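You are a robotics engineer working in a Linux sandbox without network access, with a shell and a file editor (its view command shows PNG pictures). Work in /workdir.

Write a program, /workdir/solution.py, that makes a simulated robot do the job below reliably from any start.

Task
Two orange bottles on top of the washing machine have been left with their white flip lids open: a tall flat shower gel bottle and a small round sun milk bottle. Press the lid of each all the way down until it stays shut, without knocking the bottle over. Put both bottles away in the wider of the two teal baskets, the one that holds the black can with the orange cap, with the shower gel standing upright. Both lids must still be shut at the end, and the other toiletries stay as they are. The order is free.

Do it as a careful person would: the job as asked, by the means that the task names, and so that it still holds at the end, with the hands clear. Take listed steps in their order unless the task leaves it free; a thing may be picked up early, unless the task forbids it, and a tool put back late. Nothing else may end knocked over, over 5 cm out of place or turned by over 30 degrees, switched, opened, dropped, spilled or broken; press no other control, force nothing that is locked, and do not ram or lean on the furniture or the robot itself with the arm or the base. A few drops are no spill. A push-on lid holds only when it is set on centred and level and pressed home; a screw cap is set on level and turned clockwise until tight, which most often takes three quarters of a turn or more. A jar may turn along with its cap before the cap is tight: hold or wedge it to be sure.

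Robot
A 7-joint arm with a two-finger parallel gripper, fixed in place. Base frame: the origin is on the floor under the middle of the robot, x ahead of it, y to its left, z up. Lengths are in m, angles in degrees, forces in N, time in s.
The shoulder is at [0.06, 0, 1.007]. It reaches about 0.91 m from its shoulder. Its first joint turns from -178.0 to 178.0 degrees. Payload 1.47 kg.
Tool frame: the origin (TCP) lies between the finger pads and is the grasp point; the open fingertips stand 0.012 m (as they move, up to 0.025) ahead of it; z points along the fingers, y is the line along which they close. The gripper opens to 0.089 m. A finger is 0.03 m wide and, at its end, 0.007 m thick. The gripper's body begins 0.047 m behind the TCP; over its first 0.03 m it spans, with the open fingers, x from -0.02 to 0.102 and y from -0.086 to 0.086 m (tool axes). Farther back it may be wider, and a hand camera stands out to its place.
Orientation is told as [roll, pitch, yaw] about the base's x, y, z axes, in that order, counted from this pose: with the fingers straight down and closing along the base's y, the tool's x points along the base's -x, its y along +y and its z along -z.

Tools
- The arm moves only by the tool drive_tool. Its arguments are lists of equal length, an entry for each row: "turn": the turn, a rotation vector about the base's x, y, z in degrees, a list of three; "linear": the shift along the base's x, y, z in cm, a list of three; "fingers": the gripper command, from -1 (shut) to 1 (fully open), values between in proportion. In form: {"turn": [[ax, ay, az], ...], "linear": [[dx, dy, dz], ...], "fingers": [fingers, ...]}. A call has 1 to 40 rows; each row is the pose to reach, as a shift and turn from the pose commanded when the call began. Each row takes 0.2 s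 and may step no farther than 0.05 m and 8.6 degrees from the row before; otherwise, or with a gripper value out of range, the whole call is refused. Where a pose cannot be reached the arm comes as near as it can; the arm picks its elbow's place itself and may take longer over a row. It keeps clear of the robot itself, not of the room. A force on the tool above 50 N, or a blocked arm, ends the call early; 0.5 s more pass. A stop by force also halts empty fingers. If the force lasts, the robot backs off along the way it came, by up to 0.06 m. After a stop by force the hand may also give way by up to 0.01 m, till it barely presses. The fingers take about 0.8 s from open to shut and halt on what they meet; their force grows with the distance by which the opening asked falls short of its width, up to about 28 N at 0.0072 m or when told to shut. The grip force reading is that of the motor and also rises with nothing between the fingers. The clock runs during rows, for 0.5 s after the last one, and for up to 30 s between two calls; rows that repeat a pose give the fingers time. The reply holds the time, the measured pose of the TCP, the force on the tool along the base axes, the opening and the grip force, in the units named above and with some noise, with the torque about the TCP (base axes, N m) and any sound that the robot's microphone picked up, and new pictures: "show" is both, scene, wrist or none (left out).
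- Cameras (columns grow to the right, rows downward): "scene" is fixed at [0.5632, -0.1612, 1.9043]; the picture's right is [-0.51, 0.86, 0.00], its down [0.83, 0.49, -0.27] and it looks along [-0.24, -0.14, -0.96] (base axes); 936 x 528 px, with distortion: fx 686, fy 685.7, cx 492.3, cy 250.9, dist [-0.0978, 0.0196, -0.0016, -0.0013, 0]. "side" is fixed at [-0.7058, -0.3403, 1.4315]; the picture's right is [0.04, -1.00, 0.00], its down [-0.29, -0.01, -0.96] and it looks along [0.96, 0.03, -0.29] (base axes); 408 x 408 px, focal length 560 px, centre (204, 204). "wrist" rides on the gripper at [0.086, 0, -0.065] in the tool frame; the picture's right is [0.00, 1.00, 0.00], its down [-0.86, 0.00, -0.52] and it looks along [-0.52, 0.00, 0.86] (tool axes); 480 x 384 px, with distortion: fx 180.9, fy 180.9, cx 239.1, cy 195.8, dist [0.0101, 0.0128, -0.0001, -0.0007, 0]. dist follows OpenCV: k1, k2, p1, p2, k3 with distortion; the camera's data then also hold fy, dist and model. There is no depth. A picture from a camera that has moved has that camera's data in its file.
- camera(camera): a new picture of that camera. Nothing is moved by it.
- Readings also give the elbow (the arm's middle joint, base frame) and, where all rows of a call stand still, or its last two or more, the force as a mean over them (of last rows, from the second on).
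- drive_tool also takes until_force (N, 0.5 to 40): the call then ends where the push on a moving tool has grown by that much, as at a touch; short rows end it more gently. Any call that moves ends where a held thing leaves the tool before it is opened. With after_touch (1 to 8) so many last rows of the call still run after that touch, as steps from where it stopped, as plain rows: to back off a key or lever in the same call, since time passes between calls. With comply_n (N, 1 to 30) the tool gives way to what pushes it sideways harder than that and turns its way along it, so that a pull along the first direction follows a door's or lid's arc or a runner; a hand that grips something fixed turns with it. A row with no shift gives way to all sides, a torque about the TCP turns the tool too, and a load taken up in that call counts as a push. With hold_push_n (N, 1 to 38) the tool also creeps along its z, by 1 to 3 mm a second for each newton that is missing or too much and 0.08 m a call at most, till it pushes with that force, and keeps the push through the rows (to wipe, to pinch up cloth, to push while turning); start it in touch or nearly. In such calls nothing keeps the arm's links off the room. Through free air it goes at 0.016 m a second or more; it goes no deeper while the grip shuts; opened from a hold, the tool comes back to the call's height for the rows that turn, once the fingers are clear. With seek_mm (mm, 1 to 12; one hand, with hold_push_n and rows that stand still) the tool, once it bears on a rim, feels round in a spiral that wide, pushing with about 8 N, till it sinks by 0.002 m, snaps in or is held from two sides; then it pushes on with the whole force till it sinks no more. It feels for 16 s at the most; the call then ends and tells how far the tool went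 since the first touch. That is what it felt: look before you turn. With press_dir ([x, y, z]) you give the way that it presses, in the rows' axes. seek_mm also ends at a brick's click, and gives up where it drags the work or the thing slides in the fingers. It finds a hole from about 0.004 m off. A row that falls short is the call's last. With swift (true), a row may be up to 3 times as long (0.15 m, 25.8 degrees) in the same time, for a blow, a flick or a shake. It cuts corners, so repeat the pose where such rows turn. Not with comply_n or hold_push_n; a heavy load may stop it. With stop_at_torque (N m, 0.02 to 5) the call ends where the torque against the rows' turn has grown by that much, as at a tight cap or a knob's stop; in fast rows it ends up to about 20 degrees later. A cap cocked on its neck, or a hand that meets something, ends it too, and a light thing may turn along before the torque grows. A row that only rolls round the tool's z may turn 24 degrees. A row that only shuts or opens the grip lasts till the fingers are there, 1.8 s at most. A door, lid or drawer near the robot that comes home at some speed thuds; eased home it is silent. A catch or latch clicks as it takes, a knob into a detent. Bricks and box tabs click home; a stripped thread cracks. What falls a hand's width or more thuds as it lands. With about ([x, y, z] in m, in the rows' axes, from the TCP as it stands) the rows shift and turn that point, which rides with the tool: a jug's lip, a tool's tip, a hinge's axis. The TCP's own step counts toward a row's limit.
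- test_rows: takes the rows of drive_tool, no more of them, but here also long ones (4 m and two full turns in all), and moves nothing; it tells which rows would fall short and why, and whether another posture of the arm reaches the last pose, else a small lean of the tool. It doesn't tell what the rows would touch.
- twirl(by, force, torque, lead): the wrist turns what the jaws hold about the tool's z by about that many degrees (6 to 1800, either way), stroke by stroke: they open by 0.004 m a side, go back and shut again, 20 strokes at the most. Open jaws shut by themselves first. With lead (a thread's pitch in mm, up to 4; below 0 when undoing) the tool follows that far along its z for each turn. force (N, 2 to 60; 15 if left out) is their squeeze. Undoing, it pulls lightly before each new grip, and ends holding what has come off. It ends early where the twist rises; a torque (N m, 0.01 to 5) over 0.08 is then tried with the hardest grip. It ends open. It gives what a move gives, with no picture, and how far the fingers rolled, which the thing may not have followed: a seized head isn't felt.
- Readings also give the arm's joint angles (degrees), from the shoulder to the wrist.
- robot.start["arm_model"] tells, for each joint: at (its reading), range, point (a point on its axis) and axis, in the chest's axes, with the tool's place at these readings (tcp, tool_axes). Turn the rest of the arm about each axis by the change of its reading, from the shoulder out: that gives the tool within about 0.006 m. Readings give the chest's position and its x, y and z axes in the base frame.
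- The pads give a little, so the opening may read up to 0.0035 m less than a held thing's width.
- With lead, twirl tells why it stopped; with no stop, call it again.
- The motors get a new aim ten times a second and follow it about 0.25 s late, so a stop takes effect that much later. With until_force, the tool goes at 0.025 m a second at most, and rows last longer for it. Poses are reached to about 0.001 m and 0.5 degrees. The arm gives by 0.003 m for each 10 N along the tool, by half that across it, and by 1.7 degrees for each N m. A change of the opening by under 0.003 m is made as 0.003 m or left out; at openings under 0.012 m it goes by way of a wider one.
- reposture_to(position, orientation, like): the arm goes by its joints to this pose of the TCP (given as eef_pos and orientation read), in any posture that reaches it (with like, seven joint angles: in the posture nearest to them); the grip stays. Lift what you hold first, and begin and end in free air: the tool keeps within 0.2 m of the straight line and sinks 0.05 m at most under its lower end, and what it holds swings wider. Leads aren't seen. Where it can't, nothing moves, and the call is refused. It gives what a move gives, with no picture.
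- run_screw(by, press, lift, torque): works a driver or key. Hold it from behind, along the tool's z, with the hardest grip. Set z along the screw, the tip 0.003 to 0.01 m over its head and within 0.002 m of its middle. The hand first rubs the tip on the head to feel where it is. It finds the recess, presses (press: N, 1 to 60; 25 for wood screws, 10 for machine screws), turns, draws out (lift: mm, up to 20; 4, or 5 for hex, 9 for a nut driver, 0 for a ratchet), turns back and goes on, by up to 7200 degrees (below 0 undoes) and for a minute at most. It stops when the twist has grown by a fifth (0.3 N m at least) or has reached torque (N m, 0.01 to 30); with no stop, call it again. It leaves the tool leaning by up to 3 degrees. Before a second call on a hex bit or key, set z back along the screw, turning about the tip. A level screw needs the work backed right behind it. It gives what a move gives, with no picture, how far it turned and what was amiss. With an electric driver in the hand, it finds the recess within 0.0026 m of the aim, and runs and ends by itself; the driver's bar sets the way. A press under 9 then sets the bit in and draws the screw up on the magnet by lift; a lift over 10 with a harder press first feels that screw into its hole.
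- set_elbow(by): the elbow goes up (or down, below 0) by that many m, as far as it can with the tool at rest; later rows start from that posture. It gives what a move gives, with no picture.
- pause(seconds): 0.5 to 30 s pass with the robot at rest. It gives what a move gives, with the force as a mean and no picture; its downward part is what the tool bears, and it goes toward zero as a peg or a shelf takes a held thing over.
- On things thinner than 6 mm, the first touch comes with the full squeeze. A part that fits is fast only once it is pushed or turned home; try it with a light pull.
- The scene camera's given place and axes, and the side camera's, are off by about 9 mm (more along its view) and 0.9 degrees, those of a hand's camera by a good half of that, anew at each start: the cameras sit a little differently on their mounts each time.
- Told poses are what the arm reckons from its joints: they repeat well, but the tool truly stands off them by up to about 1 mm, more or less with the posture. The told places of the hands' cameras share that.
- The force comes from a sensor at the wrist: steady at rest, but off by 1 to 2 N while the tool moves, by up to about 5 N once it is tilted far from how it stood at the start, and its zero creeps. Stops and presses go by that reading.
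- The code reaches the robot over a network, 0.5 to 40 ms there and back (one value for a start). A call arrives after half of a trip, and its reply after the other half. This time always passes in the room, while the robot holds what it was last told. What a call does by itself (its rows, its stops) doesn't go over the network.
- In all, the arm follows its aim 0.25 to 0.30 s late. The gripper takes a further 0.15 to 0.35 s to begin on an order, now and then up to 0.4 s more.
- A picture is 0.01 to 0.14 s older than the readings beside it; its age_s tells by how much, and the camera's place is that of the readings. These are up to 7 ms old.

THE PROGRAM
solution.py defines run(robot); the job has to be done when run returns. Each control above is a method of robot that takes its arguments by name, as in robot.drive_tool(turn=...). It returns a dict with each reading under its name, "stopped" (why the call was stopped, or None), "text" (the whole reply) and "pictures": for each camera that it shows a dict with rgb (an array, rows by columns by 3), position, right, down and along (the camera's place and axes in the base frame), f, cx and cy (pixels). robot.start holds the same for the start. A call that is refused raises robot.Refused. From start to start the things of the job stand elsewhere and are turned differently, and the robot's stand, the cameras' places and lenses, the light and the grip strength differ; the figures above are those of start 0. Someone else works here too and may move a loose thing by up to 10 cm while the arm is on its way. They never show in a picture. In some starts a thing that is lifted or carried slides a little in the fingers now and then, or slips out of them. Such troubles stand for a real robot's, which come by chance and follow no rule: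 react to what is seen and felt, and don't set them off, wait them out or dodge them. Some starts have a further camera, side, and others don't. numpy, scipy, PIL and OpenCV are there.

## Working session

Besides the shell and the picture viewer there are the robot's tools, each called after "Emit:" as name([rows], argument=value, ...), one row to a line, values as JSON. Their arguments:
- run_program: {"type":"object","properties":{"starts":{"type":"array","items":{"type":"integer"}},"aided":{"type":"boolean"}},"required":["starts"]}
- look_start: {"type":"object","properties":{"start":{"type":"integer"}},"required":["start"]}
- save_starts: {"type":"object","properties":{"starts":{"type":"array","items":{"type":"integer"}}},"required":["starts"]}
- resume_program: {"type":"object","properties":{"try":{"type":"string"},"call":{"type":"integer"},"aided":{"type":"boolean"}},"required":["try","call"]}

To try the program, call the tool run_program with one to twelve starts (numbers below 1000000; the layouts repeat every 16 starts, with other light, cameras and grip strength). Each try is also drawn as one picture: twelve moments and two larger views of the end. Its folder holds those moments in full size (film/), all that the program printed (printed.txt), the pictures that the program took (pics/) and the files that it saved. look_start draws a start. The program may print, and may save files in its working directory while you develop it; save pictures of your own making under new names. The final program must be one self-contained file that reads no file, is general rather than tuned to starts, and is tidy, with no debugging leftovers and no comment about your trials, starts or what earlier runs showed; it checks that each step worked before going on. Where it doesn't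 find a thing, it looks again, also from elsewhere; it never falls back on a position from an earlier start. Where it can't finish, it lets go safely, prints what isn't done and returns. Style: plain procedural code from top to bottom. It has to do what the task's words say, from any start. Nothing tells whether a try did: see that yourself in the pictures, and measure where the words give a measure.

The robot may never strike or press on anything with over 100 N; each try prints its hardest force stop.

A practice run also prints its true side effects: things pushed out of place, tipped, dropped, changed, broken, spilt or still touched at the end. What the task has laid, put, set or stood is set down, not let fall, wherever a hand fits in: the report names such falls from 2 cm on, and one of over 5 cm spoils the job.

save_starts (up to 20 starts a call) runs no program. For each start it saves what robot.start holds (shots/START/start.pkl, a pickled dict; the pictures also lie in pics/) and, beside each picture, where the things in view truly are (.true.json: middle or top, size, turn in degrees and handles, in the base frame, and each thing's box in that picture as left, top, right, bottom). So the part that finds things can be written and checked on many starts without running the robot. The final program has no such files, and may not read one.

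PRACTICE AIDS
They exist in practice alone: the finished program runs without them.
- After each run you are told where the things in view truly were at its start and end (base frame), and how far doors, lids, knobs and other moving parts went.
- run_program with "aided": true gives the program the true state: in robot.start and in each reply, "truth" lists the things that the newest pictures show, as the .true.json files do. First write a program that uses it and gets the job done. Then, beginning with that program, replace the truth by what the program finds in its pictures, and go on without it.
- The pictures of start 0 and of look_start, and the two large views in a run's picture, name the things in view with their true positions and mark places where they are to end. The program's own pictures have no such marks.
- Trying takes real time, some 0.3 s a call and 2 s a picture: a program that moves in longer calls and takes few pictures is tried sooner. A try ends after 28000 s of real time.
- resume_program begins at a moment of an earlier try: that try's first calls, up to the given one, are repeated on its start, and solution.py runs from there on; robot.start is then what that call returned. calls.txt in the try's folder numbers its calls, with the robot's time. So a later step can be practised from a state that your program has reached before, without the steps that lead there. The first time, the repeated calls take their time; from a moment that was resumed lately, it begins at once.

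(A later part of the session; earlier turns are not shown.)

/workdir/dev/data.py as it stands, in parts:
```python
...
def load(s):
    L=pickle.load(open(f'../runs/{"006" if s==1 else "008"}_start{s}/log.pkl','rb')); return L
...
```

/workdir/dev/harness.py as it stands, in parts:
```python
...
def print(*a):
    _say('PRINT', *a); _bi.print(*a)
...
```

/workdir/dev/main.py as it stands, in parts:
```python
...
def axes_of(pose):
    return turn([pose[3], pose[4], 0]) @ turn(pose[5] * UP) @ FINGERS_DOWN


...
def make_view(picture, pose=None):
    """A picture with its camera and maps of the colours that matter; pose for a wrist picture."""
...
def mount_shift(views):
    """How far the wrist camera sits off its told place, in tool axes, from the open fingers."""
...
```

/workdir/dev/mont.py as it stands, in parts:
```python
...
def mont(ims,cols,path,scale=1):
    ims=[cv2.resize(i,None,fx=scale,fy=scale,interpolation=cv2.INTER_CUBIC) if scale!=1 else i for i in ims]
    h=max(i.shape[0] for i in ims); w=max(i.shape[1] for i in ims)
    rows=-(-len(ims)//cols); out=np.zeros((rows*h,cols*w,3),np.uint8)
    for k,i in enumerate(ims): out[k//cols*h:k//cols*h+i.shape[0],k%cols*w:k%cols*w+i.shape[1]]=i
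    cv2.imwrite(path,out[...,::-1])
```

Emit:
run_program(starts=[5,8,9,11,13,15,16,17], aided=true)

```text
start 5: the program ran to its end; ended at 225 s after 132 calls; force stops 0; side effects: none; picture: runs/010_start5/film.png
truly, at the start (base frame, m): peach shower gel flip lid middle [0.318, -0.497, 1.024], turned to 100.0 degrees (shut 0.0, open 150.0); travel sun milk flip lid middle [0.399, -0.589, 0.944], turned to 100.0 degrees (shut 0.0, open 150.0); shower gel bottle middle [0.32, -0.478, 0.931], turned 174.0 degrees; big teal basket top [0.558, -0.225, 0.856], turned -176.0 degrees; travel bottle middle [0.411, -0.605, 0.891], turned 37.0 degrees; rose body lotion pump middle [0.395, -0.37, 1.037], slid to -0.0 (shut 0.0, open 0.012); mascara cap middle [0.468, -0.204, 0.949], turned -177.0 degrees; mascara cap middle [0.487, -0.271, 0.949], turned -175.0 degrees; cedar shower gel flip lid middle [0.586, -0.301, 1.025], turned to -0.0 degrees (shut 0.0, open 150.0); mascara tube middle [0.468, -0.204, 0.896], turned -177.0 degrees; clay mask tube middle [0.51, -0.192, 0.918], turned 180.0 degrees; mascara tube middle [0.487, -0.271, 0.896], turned -175.0 degrees; lotion bottle middle [0.401, -0.372, 0.929], turned -110.0 degrees; hair wax jar lid middle [0.532, -0.246, 0.899], turned 117.0 degrees; toner bottle cap middle [0.646, -0.177, 0.975], turned 121.0 degrees; face scrub tube middle [0.513, -0.311, 0.918], turned -176.0 degrees
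truly, at the end (base frame, m): peach shower gel flip lid middle [0.58, -0.167, 1.025], turned to -0.0 degrees (shut 0.0, open 150.0); travel sun milk flip lid middle [0.399, -0.589, 0.944], turned to 100.1 degrees (shut 0.0, open 150.0); shower gel bottle middle [0.58, -0.167, 0.937], turned -80.0 degrees; big teal basket top [0.558, -0.225, 0.856], turned -176.0 degrees; travel bottle middle [0.411, -0.605, 0.891], turned 36.0 degrees; mascara cap middle [0.468, -0.204, 0.949], turned -177.0 degrees; mascara cap middle [0.487, -0.271, 0.949], turned -175.0 degrees; clay mask tube middle [0.51, -0.192, 0.918], turned 180.0 degrees; mascara tube middle [0.468, -0.204, 0.896], turned -177.0 degrees; rose body lotion pump middle [0.395, -0.37, 1.037], slid to -0.0 (shut 0.0, open 0.012); cedar shower gel flip lid middle [0.586, -0.301, 1.025], turned to -0.0 degrees (shut 0.0, open 150.0); toner bottle cap middle [0.646, -0.177, 0.975], turned 121.0 degrees; hair wax jar lid middle [0.532, -0.246, 0.899], turned 117.0 degrees; mascara tube middle [0.487, -0.271, 0.896], turned -175.0 degrees; storage basket middle [0.558, -0.225, 0.912], turned -176.0 degrees; hair wax jar middle [0.532, -0.246, 0.879], turned 117.0 degrees
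truly, parts that move: peach shower gel flip lid turns from 0 (shut) to 150 (open) degrees: 100 at the start, -0 to 100 on the way, -0 at the end; travel sun milk flip lid turns from 0 (shut) to 150 (open) degrees: 100 at the start, 100 to 100.1 on the way, 100.1 at the end; rose body lotion pump slides from 0 (shut) to 12 (open) mm: -0 at the start, -0 to -0 on the way, -0 at the end; cedar shower gel flip lid turns from 0 (shut) to 150 (open) degrees: -0 at the start, -0 to -0 on the way, -0 at the end; programme dial turns from 0 (shut) to 315 (open) degrees: 0 at the start, 0 to 0 on the way, 0 at the end; washer power button slides from 0 (shut) to 3 (open) mm: -0 at the start, -0 to -0 on the way, -0 at the end; extra rinse button slides from 0 (shut) to 3 (open) mm: -0 at the start, -0 to -0 on the way, -0 at the end; volume conditioner flip lid turns from 0 (shut) to 150 (open) degrees: -0 at the start, -0 to -0 on the way, -0 at the end
Trouble with the sun milk: its lid was not under the fingertips.
Trouble with the sun milk: its lid was not under the fingertips.
Trouble with the sun milk: its lid was not under the fingertips.
Trouble with the sun milk: its lid was not under the fingertips.

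start 8: the program ran to its end; ended at 416 s after 259 calls; force stops 0; side effects: none; picture: runs/010_start8/film.png
truly, at the start (base frame, m): peach shower gel flip lid middle [0.378, -0.419, 1.024], turned to 100.0 degrees (shut 0.0, open 150.0); travel sun milk flip lid middle [0.32, -0.606, 0.944], turned to 100.0 degrees (shut 0.0, open 150.0); shower gel bottle middle [0.359, -0.424, 0.931], turned -75.0 degrees; big teal basket top [0.556, -0.175, 0.856], turned -176.0 degrees; travel bottle middle [0.317, -0.586, 0.891], turned -171.0 degrees; rose body lotion pump middle [0.393, -0.32, 1.037], slid to -0.0 (shut 0.0, open 0.012); lotion bottle middle [0.399, -0.322, 0.929], turned -110.0 degrees; mascara cap middle [0.485, -0.221, 0.949], turned -175.0 degrees; mascara cap middle [0.466, -0.154, 0.949], turned -177.0 degrees; cedar shower gel flip lid middle [0.584, -0.251, 1.025], turned to -0.0 degrees (shut 0.0, open 150.0)
truly, at the end (base frame, m): peach shower gel flip lid middle [0.577, -0.131, 1.025], turned to -0.0 degrees (shut 0.0, open 150.0); travel sun milk flip lid middle [0.487, -0.104, 0.945], turned to 0.0 degrees (shut 0.0, open 150.0); shower gel bottle middle [0.576, -0.131, 0.937], turned 36.0 degrees; big teal basket top [0.556, -0.175, 0.856], turned -176.0 degrees; travel bottle middle [0.488, -0.104, 0.897], turned -156.0 degrees; rose body lotion pump middle [0.393, -0.32, 1.037], slid to -0.0 (shut 0.0, open 0.012); mascara cap middle [0.485, -0.221, 0.949], turned -175.0 degrees; cedar shower gel flip lid middle [0.584, -0.251, 1.025], turned to -0.0 degrees (shut 0.0, open 150.0); mascara cap middle [0.466, -0.154, 0.949], turned -177.0 degrees; lotion bottle middle [0.399, -0.322, 0.929], turned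 -110.0 degrees; face scrub tube middle [0.511, -0.262, 0.918], turned -176.0 degrees; mascara tube middle [0.485, -0.221, 0.896], turned -175.0 degrees; mascara tube middle [0.466, -0.154, 0.896], turned -177.0 degrees; clay mask tube middle [0.508, -0.142, 0.918], turned 180.0 degrees; hair wax jar lid middle [0.53, -0.196, 0.899], turned 117.0 degrees; shower gel bottle middle [0.584, -0.252, 0.937], turned -179.0 degrees
truly, parts that move: peach shower gel flip lid turns from 0 (shut) to 150 (open) degrees: 100 at the start, -0 to 100.1 on the way, -0 at the end; travel sun milk flip lid turns from 0 (shut) to 150 (open) degrees: 100 at the start, -0 to 100 on the way, 0 at the end; rose body lotion pump slides from 0 (shut) to 12 (open) mm: -0 at the start, -0 to -0 on the way, -0 at the end; cedar shower gel flip lid turns from 0 (shut) to 150 (open) degrees: -0 at the start, -0 to -0 on the way, -0 at the end; cedar shower gel flip lid turns from 0 (shut) to 150 (open) degrees: -0 at the start, -0 to -0 on the way, -0 at the end; cedar shower gel flip lid turns from 0 (shut) to 150 (open) degrees: -0 at the start, -0 to -0 on the way, -0 at the end; programme dial turns from 0 (shut) to 315 (open) degrees: 0 at the start, 0 to 0 on the way, 0 at the end; washer power button slides from 0 (shut) to 3 (open) mm: -0 at the start, -0 to -0 on the way, -0 at the end
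Trouble with the shower gel: it slipped out of the fingers.
Trouble with the shower gel: its lid was not between the fingers.
Trouble with the shower gel: it slipped out of the fingers.
Trouble with the sun milk: it no longer stands where it was seen.

start 9: the program ran to its end; ended at 204 s after 127 calls; force stops 0; side effects: none; picture: runs/010_start9/film.png
truly, at the start (base frame, m): peach shower gel flip lid middle [0.361, -0.439, 1.024], turned to 100.0 degrees (shut 0.0, open 150.0); travel sun milk flip lid middle [0.318, -0.526, 0.944], turned to 100.0 degrees (shut 0.0, open 150.0); shower gel bottle middle [0.347, -0.426, 0.931], turned -133.0 degrees; big teal basket top [0.52, -0.136, 0.856], turned -176.0 degrees; travel bottle middle [0.335, -0.536, 0.891], turned 59.0 degrees; rose body lotion pump middle [0.357, -0.281, 1.037], slid to -0.0 (shut 0.0, open 0.012); mascara cap middle [0.43, -0.115, 0.949], turned -177.0 degrees; mascara cap middle [0.449, -0.182, 0.949], turned -175.0 degrees; cedar shower gel flip lid middle [0.548, -0.212, 1.025], turned to -0.0 degrees (shut 0.0, open 150.0); lotion bottle middle [0.363, -0.283, 0.929], turned -110.0 degrees; mascara tube middle [0.43, -0.115, 0.896], turned -177.0 degrees; clay mask tube middle [0.472, -0.103, 0.918], turned 180.0 degrees; mascara tube middle [0.449, -0.182, 0.896], turned -175.0 degrees; face scrub tube middle [0.475, -0.222, 0.918], turned -176.0 degrees; hair wax jar lid middle [0.494, -0.157, 0.899], turned 117.0 degrees; deodorant can cap middle [0.616, -0.209, 0.992], turned 160.0 degrees
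truly, at the end (base frame, m): peach shower gel flip lid middle [0.541, -0.095, 1.025], turned to -0.0 degrees (shut 0.0, open 150.0); travel sun milk flip lid middle [0.45, -0.061, 0.945], turned to 0.1 degrees (shut 0.0, open 150.0); shower gel bottle middle [0.541, -0.095, 0.937], turned -92.0 degrees; big teal basket top [0.52, -0.136, 0.856], turned -176.0 degrees; travel bottle middle [0.45, -0.06, 0.897], turned 55.0 degrees; rose body lotion pump middle [0.357, -0.281, 1.037], slid to -0.0 (shut 0.0, open 0.012); mascara cap middle [0.449, -0.182, 0.949], turned -175.0 degrees; cedar shower gel flip lid middle [0.548, -0.212, 1.025], turned to -0.0 degrees (shut 0.0, open 150.0); mascara cap middle [0.43, -0.115, 0.949], turned -177.0 degrees; lotion bottle middle [0.363, -0.283, 0.929], turned -110.0 degrees; face scrub tube middle [0.475, -0.222, 0.918], turned -176.0 degrees; mascara tube middle [0.449, -0.182, 0.896], turned -175.0 degrees; mascara tube middle [0.43, -0.115, 0.896], turned -177.0 degrees; clay mask tube middle [0.472, -0.103, 0.918], turned 180.0 degrees; hair wax jar lid middle [0.494, -0.157, 0.899], turned 117.0 degrees; shower gel bottle middle [0.548, -0.213, 0.937], turned -179.0 degrees
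truly, parts that move: peach shower gel flip lid turns from 0 (shut) to 150 (open) degrees: 100 at the start, -0 to 100 on the way, -0 at the end; travel sun milk flip lid turns from 0 (shut) to 150 (open) degrees: 100 at the start, -0 to 100.1 on the way, 0.1 at the end; rose body lotion pump slides from 0 (shut) to 12 (open) mm: -0 at the start, -0 to -0 on the way, -0 at the end; cedar shower gel flip lid turns from 0 (shut) to 150 (open) degrees: -0 at the start, -0 to -0 on the way, -0 at the end; cedar shower gel flip lid turns from 0 (shut) to 150 (open) degrees: -0 at the start, -0 to -0 on the way, -0 at the end; volume conditioner flip lid turns from 0 (shut) to 150 (open) degrees: -0 at the start, -0 to -0 on the way, -0 at the end; cedar shower gel flip lid turns from 0 (shut) to 150 (open) degrees: -0 at the start, -0 to -0 on the way, -0 at the end; programme dial turns from 0 (shut) to 315 (open) degrees: 0 at the start, 0 to 0 on the way, 0 at the end

start 11: the program ran to its end; ended at 229 s after 132 calls; force stops 0; side effects: none; picture: runs/010_start11/film.png
truly, at the start (base frame, m): peach shower gel flip lid middle [0.318, -0.337, 1.024], turned to 100.0 degrees (shut 0.0, open 150.0); travel sun milk flip lid middle [0.419, -0.527, 0.944], turned to 100.0 degrees (shut 0.0, open 150.0); shower gel bottle middle [0.338, -0.338, 0.931], turned 87.0 degrees; big teal basket top [0.576, -0.175, 0.856], turned -176.0 degrees; travel bottle middle [0.4, -0.53, 0.891], turned -81.0 degrees; rose body lotion pump middle [0.413, -0.32, 1.037], slid to -0.0 (shut 0.0, open 0.012); lotion bottle middle [0.419, -0.322, 0.929], turned -110.0 degrees; mascara cap middle [0.505, -0.221, 0.949], turned -175.0 degrees
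truly, at the end (base frame, m): peach shower gel flip lid middle [0.606, -0.111, 1.025], turned to 0.0 degrees (shut 0.0, open 150.0); travel sun milk flip lid middle [0.508, -0.102, 0.945], turned to 0.1 degrees (shut 0.0, open 150.0); shower gel bottle middle [0.606, -0.111, 0.937], turned 116.0 degrees; big teal basket top [0.576, -0.175, 0.856], turned -176.0 degrees; travel bottle middle [0.508, -0.102, 0.897], turned -174.0 degrees; rose body lotion pump middle [0.413, -0.32, 1.037], slid to -0.0 (shut 0.0, open 0.012); mascara cap middle [0.505, -0.221, 0.949], turned -175.0 degrees; cedar shower gel flip lid middle [0.604, -0.251, 1.025], turned to -0.0 degrees (shut 0.0, open 150.0); mascara cap middle [0.486, -0.154, 0.949], turned -177.0 degrees; lotion bottle middle [0.419, -0.322, 0.929], turned -110.0 degrees; face scrub tube middle [0.531, -0.262, 0.918], turned -176.0 degrees; mascara tube middle [0.505, -0.221, 0.896], turned -175.0 degrees; mascara tube middle [0.486, -0.154, 0.896], turned -177.0 degrees; clay mask tube middle [0.528, -0.142, 0.918], turned 180.0 degrees; hair wax jar lid middle [0.55, -0.196, 0.899], turned 117.0 degrees; shower gel bottle middle [0.604, -0.252, 0.937], turned -179.0 degrees
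truly, parts that move: peach shower gel flip lid turns from 0 (shut) to 150 (open) degrees: 100 at the start, -0 to 100.2 on the way, 0 at the end; travel sun milk flip lid turns from 0 (shut) to 150 (open) degrees: 100 at the start, -0 to 100.1 on the way, 0.1 at the end; rose body lotion pump slides from 0 (shut) to 12 (open) mm: -0 at the start, -0 to -0 on the way, -0 at the end; cedar shower gel flip lid turns from 0 (shut) to 150 (open) degrees: -0 at the start, -0 to -0 on the way, -0 at the end; programme dial turns from 0 (shut) to 315 (open) degrees: 0 at the start, 0 to 0 on the way, 0 at the end; washer power button slides from 0 (shut) to 3 (open) mm: -0 at the start, -0 to -0 on the way, -0 at the end; volume conditioner flip lid turns from 0 (shut) to 150 (open) degrees: -0 at the start, -0 to -0 on the way, -0 at the end; extra rinse button slides from 0 (shut) to 3 (open) mm: -0 at the start, -0 to -0 on the way, -0 at the end

start 13: the program ran to its end; ended at 200 s after 129 calls; force stops 0; side effects: none; picture: runs/010_start13/film.png
truly, at the start (base frame, m): peach shower gel flip lid middle [0.376, -0.391, 1.024], turned to 100.0 degrees (shut 0.0, open 150.0); travel sun milk flip lid middle [0.37, -0.495, 0.944], turned to 100.0 degrees (shut 0.0, open 150.0); shower gel bottle middle [0.357, -0.387, 0.931], turned -102.0 degrees; big teal basket top [0.52, -0.12, 0.856], turned -176.0 degrees; travel bottle middle [0.356, -0.509, 0.891], turned -45.0 degrees; rose body lotion pump middle [0.357, -0.265, 1.037], slid to -0.0 (shut 0.0, open 0.012); cedar shower gel flip lid middle [0.548, -0.196, 1.025], turned to -0.0 degrees (shut 0.0, open 150.0); mascara cap middle [0.449, -0.166, 0.949], turned -175.0 degrees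; lotion bottle middle [0.363, -0.267, 0.929], turned -110.0 degrees; mascara cap middle [0.43, -0.099, 0.949], turned -177.0 degrees; face scrub tube middle [0.475, -0.207, 0.918], turned -176.0 degrees; toner bottle cap middle [0.527, -0.398, 0.975], turned 162.0 degrees; mascara tube middle [0.449, -0.166, 0.896], turned -175.0 degrees; deodorant can cap middle [0.616, -0.193, 0.992], turned 160.0 degrees; shower gel bottle middle [0.548, -0.197, 0.937], turned -179.0 degrees; hair wax jar lid middle [0.494, -0.141, 0.899], turned 117.0 degrees
truly, at the end (base frame, m): peach shower gel flip lid middle [0.541, -0.068, 1.025], turned to -0.0 degrees (shut 0.0, open 150.0); travel sun milk flip lid middle [0.447, -0.041, 0.945], turned to -0.0 degrees (shut 0.0, open 150.0); shower gel bottle middle [0.541, -0.067, 0.937], turned 29.0 degrees; big teal basket top [0.52, -0.12, 0.856], turned -176.0 degrees; travel bottle middle [0.448, -0.04, 0.897], turned -19.0 degrees; rose body lotion pump middle [0.357, -0.265, 1.037], slid to -0.0 (shut 0.0, open 0.012); mascara cap middle [0.449, -0.166, 0.949], turned -175.0 degrees; cedar shower gel flip lid middle [0.548, -0.196, 1.025], turned to -0.0 degrees (shut 0.0, open 150.0); mascara cap middle [0.43, -0.099, 0.949], turned -177.0 degrees; lotion bottle middle [0.363, -0.267, 0.929], turned -110.0 degrees; face scrub tube middle [0.475, -0.207, 0.918], turned -176.0 degrees; mascara tube middle [0.449, -0.166, 0.896], turned -175.0 degrees; mascara tube middle [0.43, -0.099, 0.896], turned -177.0 degrees; clay mask tube middle [0.472, -0.087, 0.918], turned 180.0 degrees; hair wax jar lid middle [0.494, -0.141, 0.899], turned 117.0 degrees; shower gel bottle middle [0.548, -0.197, 0.937], turned -179.0 degrees
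truly, parts that move: peach shower gel flip lid turns from 0 (shut) to 150 (open) degrees: 100 at the start, -0 to 100.5 on the way, -0 at the end; travel sun milk flip lid turns from 0 (shut) to 150 (open) degrees: 100 at the start, 0 to 100 on the way, -0 at the end; rose body lotion pump slides from 0 (shut) to 12 (open) mm: -0 at the start, -0 to -0 on the way, -0 at the end; cedar shower gel flip lid turns from 0 (shut) to 150 (open) degrees: -0 at the start, -0 to -0 on the way, -0 at the end; cedar shower gel flip lid turns from 0 (shut) to 150 (open) degrees: -0 at the start, -0 to -0 on the way, -0 at the end; cedar shower gel flip lid turns from 0 (shut) to 150 (open) degrees: -0 at the start, -0 to -0 on the way, -0 at the end; volume conditioner flip lid turns from 0 (shut) to 150 (open) degrees: -0 at the start, -0 to -0 on the way, -0 at the end; programme dial turns from 0 (shut) to 315 (open) degrees: 0 at the start, 0 to 0 on the way, 0 at the end

start 15: the program crashed; ended at 95 s after 55 calls; force stops 0; side effects: gel is still touched; gel lid is still touched; picture: runs/010_start15/film.png
truly, at the start (base frame, m): peach shower gel flip lid middle [0.348, -0.458, 1.024], turned to 100.0 degrees (shut 0.0, open 150.0); travel sun milk flip lid middle [0.358, -0.553, 0.944], turned to 100.0 degrees (shut 0.0, open 150.0); shower gel bottle middle [0.331, -0.448, 0.931], turned -121.0 degrees; big teal basket top [0.52, -0.169, 0.856], turned -176.0 degrees; travel bottle middle [0.352, -0.534, 0.891], turned -162.0 degrees; rose body lotion pump middle [0.357, -0.314, 1.037], slid to -0.0 (shut 0.0, open 0.012); lotion bottle middle [0.363, -0.316, 0.929], turned -110.0 degrees
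truly, at the end (base frame, m): peach shower gel flip lid middle [0.316, -0.471, 1.172], turned to 8.7 degrees (shut 0.0, open 150.0); travel sun milk flip lid middle [0.358, -0.553, 0.944], turned to 100.0 degrees (shut 0.0, open 150.0); shower gel bottle middle [0.328, -0.472, 1.083], turned -121.0 degrees; big teal basket top [0.52, -0.169, 0.856], turned -176.0 degrees; travel bottle middle [0.352, -0.534, 0.891], turned -162.0 degrees; rose body lotion pump middle [0.357, -0.314, 1.037], slid to -0.0 (shut 0.0, open 0.012); toner bottle cap middle [0.527, -0.447, 0.975], turned 162.0 degrees; lotion bottle middle [0.363, -0.316, 0.929], turned -110.0 degrees; cedar shower gel flip lid middle [0.62, -0.438, 1.025], turned to -0.0 degrees (shut 0.0, open 150.0); mascara cap middle [0.566, -0.458, 0.949], turned -169.0 degrees; cedar shower gel flip lid middle [0.548, -0.245, 1.025], turned to -0.0 degrees (shut 0.0, open 150.0); toner bottle middle [0.527, -0.447, 0.919], turned 162.0 degrees; volume conditioner flip lid middle [0.638, -0.518, 1.03], turned to -0.0 degrees (shut 0.0, open 150.0); mascara cap middle [0.449, -0.215, 0.949], turned -175.0 degrees; cotton bud box middle [0.557, -0.512, 0.921], turned -179.0 degrees; face scrub tube middle [0.475, -0.256, 0.918], turned -176.0 degrees
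truly, parts that move: peach shower gel flip lid turns from 0 (shut) to 150 (open) degrees: 100 at the start, -0 to 100.6 on the way, 8.7 at the end; travel sun milk flip lid turns from 0 (shut) to 150 (open) degrees: 100 at the start, 100 to 100 on the way, 100 at the end; rose body lotion pump slides from 0 (shut) to 12 (open) mm: -0 at the start, -0 to -0 on the way, -0 at the end; cedar shower gel flip lid turns from 0 (shut) to 150 (open) degrees: -0 at the start, -0 to -0 on the way, -0 at the end; cedar shower gel flip lid turns from 0 (shut) to 150 (open) degrees: -0 at the start, -0 to -0 on the way, -0 at the end; cedar shower gel flip lid turns from 0 (shut) to 150 (open) degrees: -0 at the start, -0 to -0 on the way, -0 at the end; volume conditioner flip lid turns from 0 (shut) to 150 (open) degrees: -0 at the start, -0 to -0 on the way, -0 at the end; extra rinse button slides from 0 (shut) to 3 (open) mm: -0 at the start, -0 to -0 on the way, -0 at the end
Trouble with the shower gel: the arm fell short of its aim.
Traceback (most recent call last):
  File "solution.py", line 897, in run
    put_away(arm, scene, bottle, next_kind)
    ~~~~~~~~^^^^^^^^^^^^^^^^^^^^^^^^^^^^^^^
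  File "solution.py", line 928, in g
    try: r = f(*a, **k)
             ~^^^^^^^^^
  File "solution.py", line 870, in put_away
    set_down(arm, goal, hold)
    ~~~~~~~~^^^^^^^^^^^^^^^^^
  File "solution.py", line 928, in g
    try: r = f(*a, **k)
             ~^^^^^^^^^
  File "solution.py", line 846, in set_down
    move(arm, at_height(pose, pose[2] + 0.028), step=0.025, about=about)
    ~~~~^^^^^^^^^^^^^^^^^^^^^^^^^^^^^^^^^^^^^^^^^^^^^^^^^^^^^^^^^^^^^^^^
  File "solution.py", line 512, in move
    return follow(arm, poses[1:] + poses[-1:], **options)
  File "solution.py", line 494, in follow
    raise RuntimeError("the arm fell short of its aim")
RuntimeError: the arm fell short of its aim

During handling of the above exception, another exception occurred:

Traceback (most recent call last):
  File "solution.py", line 970, in run
    try: _run(_Robot(robot))
         ~~~~^^^^^^^^^^^^^^^
  File "solution.py", line 901, in run
    let_go(arm)
    ~~~~~~^^^^^
  File "solution.py", line 928, in g
    try: r = f(*a, **k)
             ~^^^^^^^^^
  File "solution.py", line 882, in let_go
    move(arm, at_height(here(arm), high), at_height(arm["taken_at"], high))
    ~~~~^^^^^^^^^^^^^^^^^^^^^^^^^^^^^^^^^^^^^^^^^^^^^^^^^^^^^^^^^^^^^^^^^^^
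  File "solution.py", line 512, in move
    return follow(arm, poses[1:] + poses[-1:], **options)
  File "solution.py", line 494, in follow
    raise RuntimeError("the arm fell short of its aim")
RuntimeError: the arm fell short of its aim

start 16: the program ran to its end; ended at 205 s after 126 calls; force stops 0; side effects: none; picture: runs/010_start16/film.png
truly, at the start (base frame, m): peach shower gel flip lid middle [0.388, -0.472, 1.024], turned to 100.0 degrees (shut 0.0, open 150.0); travel sun milk flip lid middle [0.315, -0.55, 0.944], turned to 100.0 degrees (shut 0.0, open 150.0); shower gel bottle middle [0.401, -0.457, 0.931], turned 139.0 degrees; big teal basket top [0.601, -0.225, 0.856], turned -176.0 degrees; travel bottle middle [0.318, -0.53, 0.891], turned 171.0 degrees; mascara cap middle [0.511, -0.204, 0.949], turned -177.0 degrees; rose body lotion pump middle [0.438, -0.37, 1.037], slid to -0.0 (shut 0.0, open 0.012); mascara cap middle [0.53, -0.271, 0.949], turned -175.0 degrees; mascara tube middle [0.511, -0.204, 0.896], turned -177.0 degrees; clay mask tube middle [0.553, -0.192, 0.918], turned 180.0 degrees; mascara tube middle [0.53, -0.271, 0.896], turned -175.0 degrees; cedar shower gel flip lid middle [0.629, -0.301, 1.025], turned to -0.0 degrees (shut 0.0, open 150.0); hair wax jar lid middle [0.575, -0.246, 0.899], turned 117.0 degrees; lotion bottle middle [0.444, -0.372, 0.929], turned -110.0 degrees; storage basket middle [0.601, -0.225, 0.912], turned -176.0 degrees; toner bottle cap middle [0.689, -0.177, 0.975], turned 121.0 degrees
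truly, at the end (base frame, m): peach shower gel flip lid middle [0.633, -0.17, 1.025], turned to -0.0 degrees (shut 0.0, open 150.0); travel sun milk flip lid middle [0.537, -0.151, 0.945], turned to 0.0 degrees (shut 0.0, open 150.0); shower gel bottle middle [0.632, -0.171, 0.937], turned 133.0 degrees; big teal basket top [0.601, -0.225, 0.856], turned -176.0 degrees; travel bottle middle [0.537, -0.152, 0.897], turned -158.0 degrees; rose body lotion pump middle [0.438, -0.37, 1.037], slid to -0.0 (shut 0.0, open 0.012); mascara cap middle [0.53, -0.271, 0.949], turned -175.0 degrees; cedar shower gel flip lid middle [0.629, -0.301, 1.025], turned to -0.0 degrees (shut 0.0, open 150.0); mascara cap middle [0.511, -0.204, 0.949], turned -177.0 degrees; lotion bottle middle [0.444, -0.372, 0.929], turned -110.0 degrees; face scrub tube middle [0.556, -0.312, 0.918], turned -176.0 degrees; mascara tube middle [0.53, -0.271, 0.896], turned -175.0 degrees; mascara tube middle [0.511, -0.204, 0.896], turned -177.0 degrees; clay mask tube middle [0.553, -0.192, 0.918], turned 180.0 degrees; hair wax jar lid middle [0.575, -0.246, 0.899], turned 117.0 degrees; shower gel bottle middle [0.629, -0.302, 0.937], turned -179.0 degrees
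truly, parts that move: peach shower gel flip lid turns from 0 (shut) to 150 (open) degrees: 100 at the start, -0 to 100.7 on the way, -0 at the end; travel sun milk flip lid turns from 0 (shut) to 150 (open) degrees: 100 at the start, -0 to 100 on the way, 0 at the end; rose body lotion pump slides from 0 (shut) to 12 (open) mm: -0 at the start, -0 to -0 on the way, -0 at the end; cedar shower gel flip lid turns from 0 (shut) to 150 (open) degrees: -0 at the start, -0 to -0 on the way, -0 at the end; cedar shower gel flip lid turns from 0 (shut) to 150 (open) degrees: -0 at the start, -0 to -0 on the way, -0 at the end; cedar shower gel flip lid turns from 0 (shut) to 150 (open) degrees: -0 at the start, -0 to -0 on the way, -0 at the end; programme dial turns from 0 (shut) to 315 (open) degrees: 0 at the start, 0 to 0 on the way, 0 at the end; washer power button slides from 0 (shut) to 3 (open) mm: -0 at the start, -0 to -0 on the way, -0 at the end

start 17: the program ran to its end; ended at 199 s after 124 calls; force stops 0; side effects: none; picture: runs/010_start17/film.png
truly, at the start (base frame, m): peach shower gel flip lid middle [0.469, -0.478, 1.024], turned to 100.0 degrees (shut 0.0, open 150.0); travel sun milk flip lid middle [0.379, -0.567, 0.944], turned to 100.0 degrees (shut 0.0, open 150.0); shower gel bottle middle [0.45, -0.476, 0.931], turned -97.0 degrees; big teal basket top [0.613, -0.225, 0.856], turned -176.0 degrees; travel bottle middle [0.36, -0.566, 0.891], turned -93.0 degrees; mascara cap middle [0.523, -0.204, 0.949], turned -177.0 degrees; rose body lotion pump middle [0.45, -0.37, 1.037], slid to -0.0 (shut 0.0, open 0.012); mascara cap middle [0.542, -0.271, 0.949], turned -175.0 degrees; clay mask tube middle [0.565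, -0.192, 0.918], turned 180.0 degrees; mascara tube middle [0.523, -0.204, 0.896], turned -177.0 degrees; cedar shower gel flip lid middle [0.641, -0.301, 1.025], turned to -0.0 degrees (shut 0.0, open 150.0)
truly, at the end (base frame, m): peach shower gel flip lid middle [0.628, -0.188, 1.025], turned to -0.0 degrees (shut 0.0, open 150.0); travel sun milk flip lid middle [0.547, -0.152, 0.945], turned to 0.0 degrees (shut 0.0, open 150.0); shower gel bottle middle [0.628, -0.187, 0.937], turned 3.0 degrees; big teal basket top [0.613, -0.225, 0.856], turned -176.0 degrees; travel bottle middle [0.548, -0.151, 0.897], turned -67.0 degrees; rose body lotion pump middle [0.45, -0.37, 1.037], slid to -0.0 (shut 0.0, open 0.012); mascara cap middle [0.542, -0.271, 0.949], turned -175.0 degrees; cedar shower gel flip lid middle [0.641, -0.301, 1.025], turned to -0.0 degrees (shut 0.0, open 150.0); mascara cap middle [0.523, -0.204, 0.949], turned -177.0 degrees; lotion bottle middle [0.456, -0.372, 0.929], turned -110.0 degrees; face scrub tube middle [0.568, -0.312, 0.918], turned -176.0 degrees; mascara tube middle [0.542, -0.271, 0.896], turned -175.0 degrees; mascara tube middle [0.523, -0.204, 0.896], turned -177.0 degrees; clay mask tube middle [0.565, -0.192, 0.918], turned 180.0 degrees; hair wax jar lid middle [0.587, -0.246, 0.899], turned 117.0 degrees; shower gel bottle middle [0.641, -0.302, 0.937], turned -179.0 degrees
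truly, parts that move: peach shower gel flip lid turns from 0 (shut) to 150 (open) degrees: 100 at the start, -0 to 100.1 on the way, -0 at the end; travel sun milk flip lid turns from 0 (shut) to 150 (open) degrees: 100 at the start, -0 to 100 on the way, 0 at the end; rose body lotion pump slides from 0 (shut) to 12 (open) mm: -0 at the start, -0 to -0 on the way, -0 at the end; cedar shower gel flip lid turns from 0 (shut) to 150 (open) degrees: -0 at the start, -0 to -0 on the way, -0 at the end; cedar shower gel flip lid turns from 0 (shut) to 150 (open) degrees: -0 at the start, -0 to -0 on the way, -0 at the end; cedar shower gel flip lid turns from 0 (shut) to 150 (open) degrees: -0 at the start, -0 to -0 on the way, -0 at the end; extra rinse button slides from 0 (shut) to 3 (open) mm: -0 at the start, -0 to -0 on the way, -0 at the end; washer start button slides from 0 (shut) to 3 (open) mm: -0 at the start, -0 to -0 on the way, -0 at the end
```

```bash
cd /workdir; grep -h END runs/010_*/out.txt; echo; grep -v "lotion\|find_basket\|grip 0\|cpu 0.0$" runs/010_start5/out.txt | sed -n '/put_away None/,$p' | head -22 | cut -c1-200; echo ---- 15; grep -v "lotion\|find_basket" runs/010_start15/out.txt | sed -n '/> press_lid/,/Traceback/p' | cut -c1-220 | tail -32
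```

```text
 228.6  END joints [ 92.2  37.5  35.2 131.7  59.1 107.6 141.5]
 200.2  END joints [ 75.2  56.6  48.2 135.1  63.  117.2 141.1]
  94.9  END joints [ 87.1  38.   51.5 126.6  36.3 109.8 121.1]
 205.0  END joints [102.4  48.1  87.3 121.9  58.  114.7 141.2]
 199.2  END joints [176.   76.  123.  117.2  71.  131.4 133.7]
 224.8  END joints [127.1  50.   93.6 128.4  42.4 111.9 128.4]
 416.1  END joints [ 84.8  62.5 102.1 138.5  60.5 109.2 128.1]
 203.8  END joints [158.1  47.8 109.8 134.4  47.  124.  166.2]

  93.4  < put_away None cpu 5.6
  93.4  > find_bottle
 107.5   < best_bottle <sun milk [ 0.4109 -0.6033] yaw 0 lid 0 lying False like 0.76 ERR [-0.1  1.7] yaw -37 tilt 0> cpu 0.2
 107.5   < with_lid <sun milk [ 0.4109 -0.6033] yaw 36 lid 0 lying False like 0.76 ERR [-0.1  1.7] yaw -1 tilt 0> cpu 0.5
 107.5  < find_bottle <sun milk [ 0.4109 -0.6033] yaw 36 lid 0 lying False like 0.76 ERR [-0.1  1.7] yaw -1 tilt 0> cpu 2.4
 107.5  > shut_lid
 107.5   > look_closely
 115.3   < look_closely ((<view>) <sun milk [ 0.4123 -0.6038] yaw 36 lid 0 lying False like 0.76 ERR [1.3 1.2] yaw -1 tilt 0>) cpu 0.2
 115.3   > press_lid
 119.6    TRUTH moved shower gel bottle [0.58, -0.167, 0.937] -> [0.658, -0.494, 0.937] -173.0 0
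 119.6    ! press_lid RuntimeError('its lid was not under the fingertips')
 119.6   ! shut_lid RuntimeError('its lid was not under the fingertips')
 119.6  PRINT Trouble with the sun milk: its lid was not under the fingertips.
 119.6  > let_go
 120.9   TRUTH moved shower gel bottle [0.658, -0.494, 0.937] -> [0.58, -0.167, 0.937] -80.0 0
 120.9   TRUTH moved shower gel bottle [0.58, -0.167, 0.937] -> [0.658, -0.494, 0.937] -173.0 0
 122.0   TRUTH moved shower gel bottle [0.658, -0.494, 0.937] -> [0.58, -0.167, 0.937] -80.0 0
 122.0  > find_bottle
 138.7   < best_bottle <sun milk [ 0.4111 -0.6035] yaw 0 lid 0 lying False like 0.76 ERR [0.1 1.5] yaw -37 tilt 0> cpu 0.2
 138.7   < with_lid <sun milk [ 0.4111 -0.6035] yaw 12 lid 0 lying False like 0.76 ERR [0.1 1.5] yaw -25 tilt 0> cpu 0.5
 138.7  < find_bottle <sun milk [ 0.4112 -0.6036] yaw 12 lid 0 lying False like 0.76 ERR [0.2 1.4] yaw -25 tilt 0> cpu 2.4
 138.7  > shut_lid
---- 15
  40.9    < grip 0.0000 cpu 0.0
  44.2    TRUTH lid peach shower gel flip lid 8.7
  46.3      call drive_tool stopped in row 1: the force on the tool changed by as much a [] [0.3284, -0.4476, 1.0523] [0.4, 0.0, 1.2] 0.0 
  48.7      call drive_tool  [] [0.3284, -0.4473, 1.0518] [-0.7, 0.8, 9.1] 0.0 
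  49.9      call drive_tool  [] [0.3283, -0.4472, 1.0516] [-1.0, 1.5, 12.1] 0.0 
  51.0      call drive_tool  [] [0.3284, -0.4473, 1.0513] [-1.1, 2.0, 15.5] 0.0 
  52.2    TRUTH lid peach shower gel flip lid -0.0
  52.2      call drive_tool  ['heard: click'] [0.3283, -0.4476, 1.0496] [-1.4, 2.4, 17.7] 0.0 
  55.9      call drive_tool stopped in row 2: the force on the tool changed by as much a [] [0.3285, -0.4469, 1.0495] [-0.2, 0.1, 0.9] 0.0 
  56.9   < press_lid <shower gel [ 0.3315 -0.449 ] yaw 239 lid 0 lying False like 0.87 ERR [ 0.5 -1. ] yaw -1 tilt 0> cpu 0.1
  56.9  < shut_lid <shower gel [ 0.3315 -0.449 ] yaw 239 lid 0 lying False like 0.87 ERR [ 0.5 -1. ] yaw -1 tilt 0> cpu 0.7
  56.9  > put_away
  56.9   > survey_basket
  68.1   < survey_basket (<view> <view> <view> <view> ..6) cpu 1.6
  68.1   < plan_grasps (0.1390 ([0.331, -0.449, 0.989, 0.0, 0.0, 58.965])) cpu 0.1
  68.1   < plan_spot [0.544, -0.108, 0.995, 0.0, 0.0, 124.88] cpu 1.9
  68.1   way [(331, -449, 1011), (353, -403, 1207), (375, -356, 1207), (396, -310, 1207), (418, -263, 1207), (440, -217, 1216), (465, -173, 1226), (504, -140, 1216), (544, -108, 1206)]
  68.1   > look_closely
  78.0   < look_closely ((<view>) <shower gel [ 0.3309 -0.4491] yaw 239 lid 0 lying False like 0.87 ERR [-0.1 -1.1] yaw -1 tilt 0>) cpu 0.2
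  81.5   < grip 0.0340 cpu 0.0
  88.3   TRUTH moved shower gel bottle [0.331, -0.449, 0.931] -> [0.559, -0.123, 1.097] -53.0 3
  88.3   > set_down
  90.7    TRUTH moved shower gel bottle [0.559, -0.123, 1.097] -> [0.56, -0.122, 0.938] -54.0 1
  90.7      call drive_tool  [] [0.5472, -0.1047, 1.0418] [-3.5, 5.2, 27.7] 0.0223 
  90.7    ! set_down RuntimeError('the arm fell short of its aim')
  90.7   ! put_away RuntimeError('the arm fell short of its aim')
  90.7  PRINT Trouble with the shower gel: the arm fell short of its aim.
  90.7  > let_go
  94.9   TRUTH lid peach shower gel flip lid 8.7
  94.9   TRUTH moved shower gel bottle [0.56, -0.122, 0.938] -> [0.328, -0.472, 1.083] -121.0 8
  94.9   ! let_go RuntimeError('the arm fell short of its aim')
  94.9  Traceback (most recent call last):
```

```bash
cd /workdir; grep "TRUTH moved\|PRINT\|way \|left the\|thud\|< find_bottle\|grip 0.03\|< plan_grasps" runs/010_start8/out.txt | cut -c1-210
```

```text
  15.3  < find_bottle <shower gel [ 0.3587 -0.424 ] yaw 282 lid 80 lying False like 0.86 ERR [-0.3  0. ] yaw -3 tilt 0> cpu 5.0
  47.1    TRUTH moved shower gel bottle [0.359, -0.424, 0.931] -> [0.364, -0.423, 0.932] -76.0 3
  48.1    TRUTH moved shower gel bottle [0.364, -0.423, 0.932] -> [0.36, -0.424, 0.931] -76.0 1
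  75.4   < plan_grasps (0.1390 ([0.358, -0.424, 0.989, 0.0, 0.0, 102.405])) cpu 0.2
  75.4   way [(358, -424, 1085), (337, -372, 1085), (316, -320, 1153), (335, -281, 1153), (384, -251, 1153), (432, -221, 1153), (480, -191, 1221), (528, -162, 1221), (576, -132, 1146)]
  87.5   < grip 0.0336 cpu 0.0
  89.1   TRUTH moved shower gel bottle [0.359, -0.424, 0.931] -> [0.367, -0.431, 0.931] -80.0 0
  89.1     call drive_tool stopped in row 5: the held thing left the tool; the commande [] [0.356, -0.419, 1.085] [-0.4, -0.2, 0.2] 0.0 
  89.1   ! put_away RuntimeError('it slipped out of the fingers')
  89.1  PRINT Trouble with the shower gel: it slipped out of the fingers.
 106.8  < find_bottle <shower gel [ 0.3665 -0.4305] yaw 97 lid 65 lying False like 0.90 ERR [-0.5  0.5] yaw 177 tilt 0> cpu 2.5
 122.9    < grip 0.0384 cpu 0.0
 122.9  PRINT Trouble with the shower gel: its lid was not between the fingers.
 139.0  < find_bottle <shower gel [ 0.3665 -0.4308] yaw 98 lid 0 lying False like 0.90 ERR [-0.5  0.2] yaw 178 tilt 0> cpu 2.7
 178.6   < plan_grasps (0.1390 ([0.368, -0.43, 0.989, 0.0, 0.0, 97.787])) cpu 0.1
 178.6   way [(368, -430, 1200), (392, -392, 1207), (417, -354, 1207), (442, -315, 1207), (466, -277, 1207), (491, -239, 1226), (516, -201, 1226), (540, -162, 1221), (576, -140, 1161)]
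 190.0   < grip 0.0340 cpu 0.0
 191.7   TRUTH moved shower gel bottle [0.368, -0.432, 0.931] -> [0.375, -0.443, 0.931] -87.0 0
 191.7     call drive_tool stopped in row 5: the held thing left the tool; the commande [] [0.3675, -0.4309, 1.1045] [-0.7, 0.0, 0.1] 0.0 
 191.7   ! put_away RuntimeError('it slipped out of the fingers')
 191.7  PRINT Trouble with the shower gel: it slipped out of the fingers.
 209.2  < find_bottle <shower gel [ 0.3753 -0.4427] yaw 89 lid 0 lying False like 0.89 ERR [0.3 0.3] yaw 176 tilt 0> cpu 3.1
 249.6   < plan_grasps (0.1390 ([0.376, -0.442, 0.989, 0.0, 0.0, 89.435])) cpu 0.1
 249.6   way [(376, -442, 1019), (398, -401, 1207), (419, -360, 1207), (440, -319, 1207), (463, -279, 1207), (491, -242, 1226), (519, -205, 1226), (548, -169, 1226), (576, -132, 1171)]
 261.6   < grip 0.0340 cpu 0.0
 269.0   TRUTH moved shower gel bottle [0.377, -0.444, 0.931] -> [0.577, -0.131, 1.114] 38.0 0
 271.1    TRUTH moved shower gel bottle [0.577, -0.131, 1.113] -> [0.577, -0.132, 0.963] 37.0 0
 273.1    TRUTH moved shower gel bottle [0.577, -0.132, 0.963] -> [0.577, -0.131, 0.937] 37.0 0
 276.1  < put_away None cpu 6.0
 290.8  < find_bottle <sun milk [ 0.3159 -0.5849] yaw 192 lid 115 lying False like 0.73 ERR [-1.1  1.1] yaw 3 tilt 0> cpu 2.6
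 306.6    TRUTH moved travel bottle [0.317, -0.586, 0.891] -> [0.32, -0.591, 0.893] -170.0 6
 308.6    TRUTH moved travel bottle [0.32, -0.591, 0.893] -> [0.321, -0.595, 0.891] -170.0 0
 312.6  PRINT Trouble with the sun milk: it no longer stands where it was seen.
 331.9  < find_bottle <sun milk [ 0.3207 -0.5954] yaw 180 lid 50 lying False like 0.80 ERR [-0.3 -0.4] yaw -10 tilt 0> cpu 2.3
 375.9   < plan_grasps (0.0900 ([0.321, -0.597, 0.94, 0.0, 0.0, 180.0] [0.321, -0.597, 0.94, 0.0, 0.0, 195.0] [0.321, -0.597, 0.94, 0.0, 0.0, 210.0] [0.321, -0.597, 0.94, 0.0, 0.0, 225.0] ..20)) cpu 0.1
 375.9   way [(321, -597, 962), (309, -519, 962), (297, -442, 962), (285, -364, 964), (273, -287, 964), (283, -220, 964), (351, -181, 1084), (420, -143, 1102), (488, -104, 1117)]
 394.9   TRUTH moved travel bottle [0.321, -0.596, 0.891] -> [0.489, -0.105, 1.062] -156.0 1
 397.0    TRUTH moved travel bottle [0.489, -0.105, 1.062] -> [0.488, -0.105, 0.917] -156.0 1
 398.7    TRUTH moved travel bottle [0.488, -0.105, 0.917] -> [0.488, -0.105, 0.897] -156.0 1
 401.3   < grip 0.0364 cpu 0.0
 402.9  < put_away None cpu 4.7
```

```bash
cd /workdir/dev; cat > d2.py <<'EOF'
import pickle,glob,itertools
from main import *
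NAMES={'shower gel':'shower gel bottle','sun milk':'travel bottle','lotion':'lotion bottle'}
LIDS={'shower gel':'peach shower gel flip lid','sun milk':'travel sun milk flip lid'}
def run_views(path):
    L=pickle.load(open(path+'/log.pkl','rb')); 
    for l in L: l['v']=make_view(l['pic'],l['q'])
    W=[l for l in L if l['q'] is not None]; sh=mount_shift([l['v'] for l in W[:4]])
    for l in W: l['v']['position']+=axes_of(l['q'])@sh
    return L
EOF
cat > c20.py <<'EOF'
from d2 import *; from mont import mont
ims=[]
for s in (15,16,9):
    L=run_views(f'../runs/010_start{s}')
    for l in L:
        if l['by'][-2:]==['put_away','look']:
            ims.append(l['v']['rgb'][120:,120:360]); print(s,l['t'],l['q'].round(3))
mont(ims,5,'/tmp/a.png',1.4)
EOF
python c20.py
```

```text
15 88.3 [ 5.440e-01 -1.080e-01  1.206e+00 -1.960e-01  1.070e-01  1.249e+02]
16 92.1 [  0.612  -0.166   1.204  -2.456  -8.013 132.271]
16 183.8 [ 5.370e-01 -1.520e-01  1.096e+00  2.390e-01  2.070e-01  2.925e+02]
9 84.0 [ 5.400e-01 -9.600e-02  1.205e+00  4.000e-03  2.000e-01  2.688e+02]
9 183.0 [ 4.470e-01 -5.900e-02  1.117e+00  0.000e+00 -0.000e+00  2.687e+02]
```

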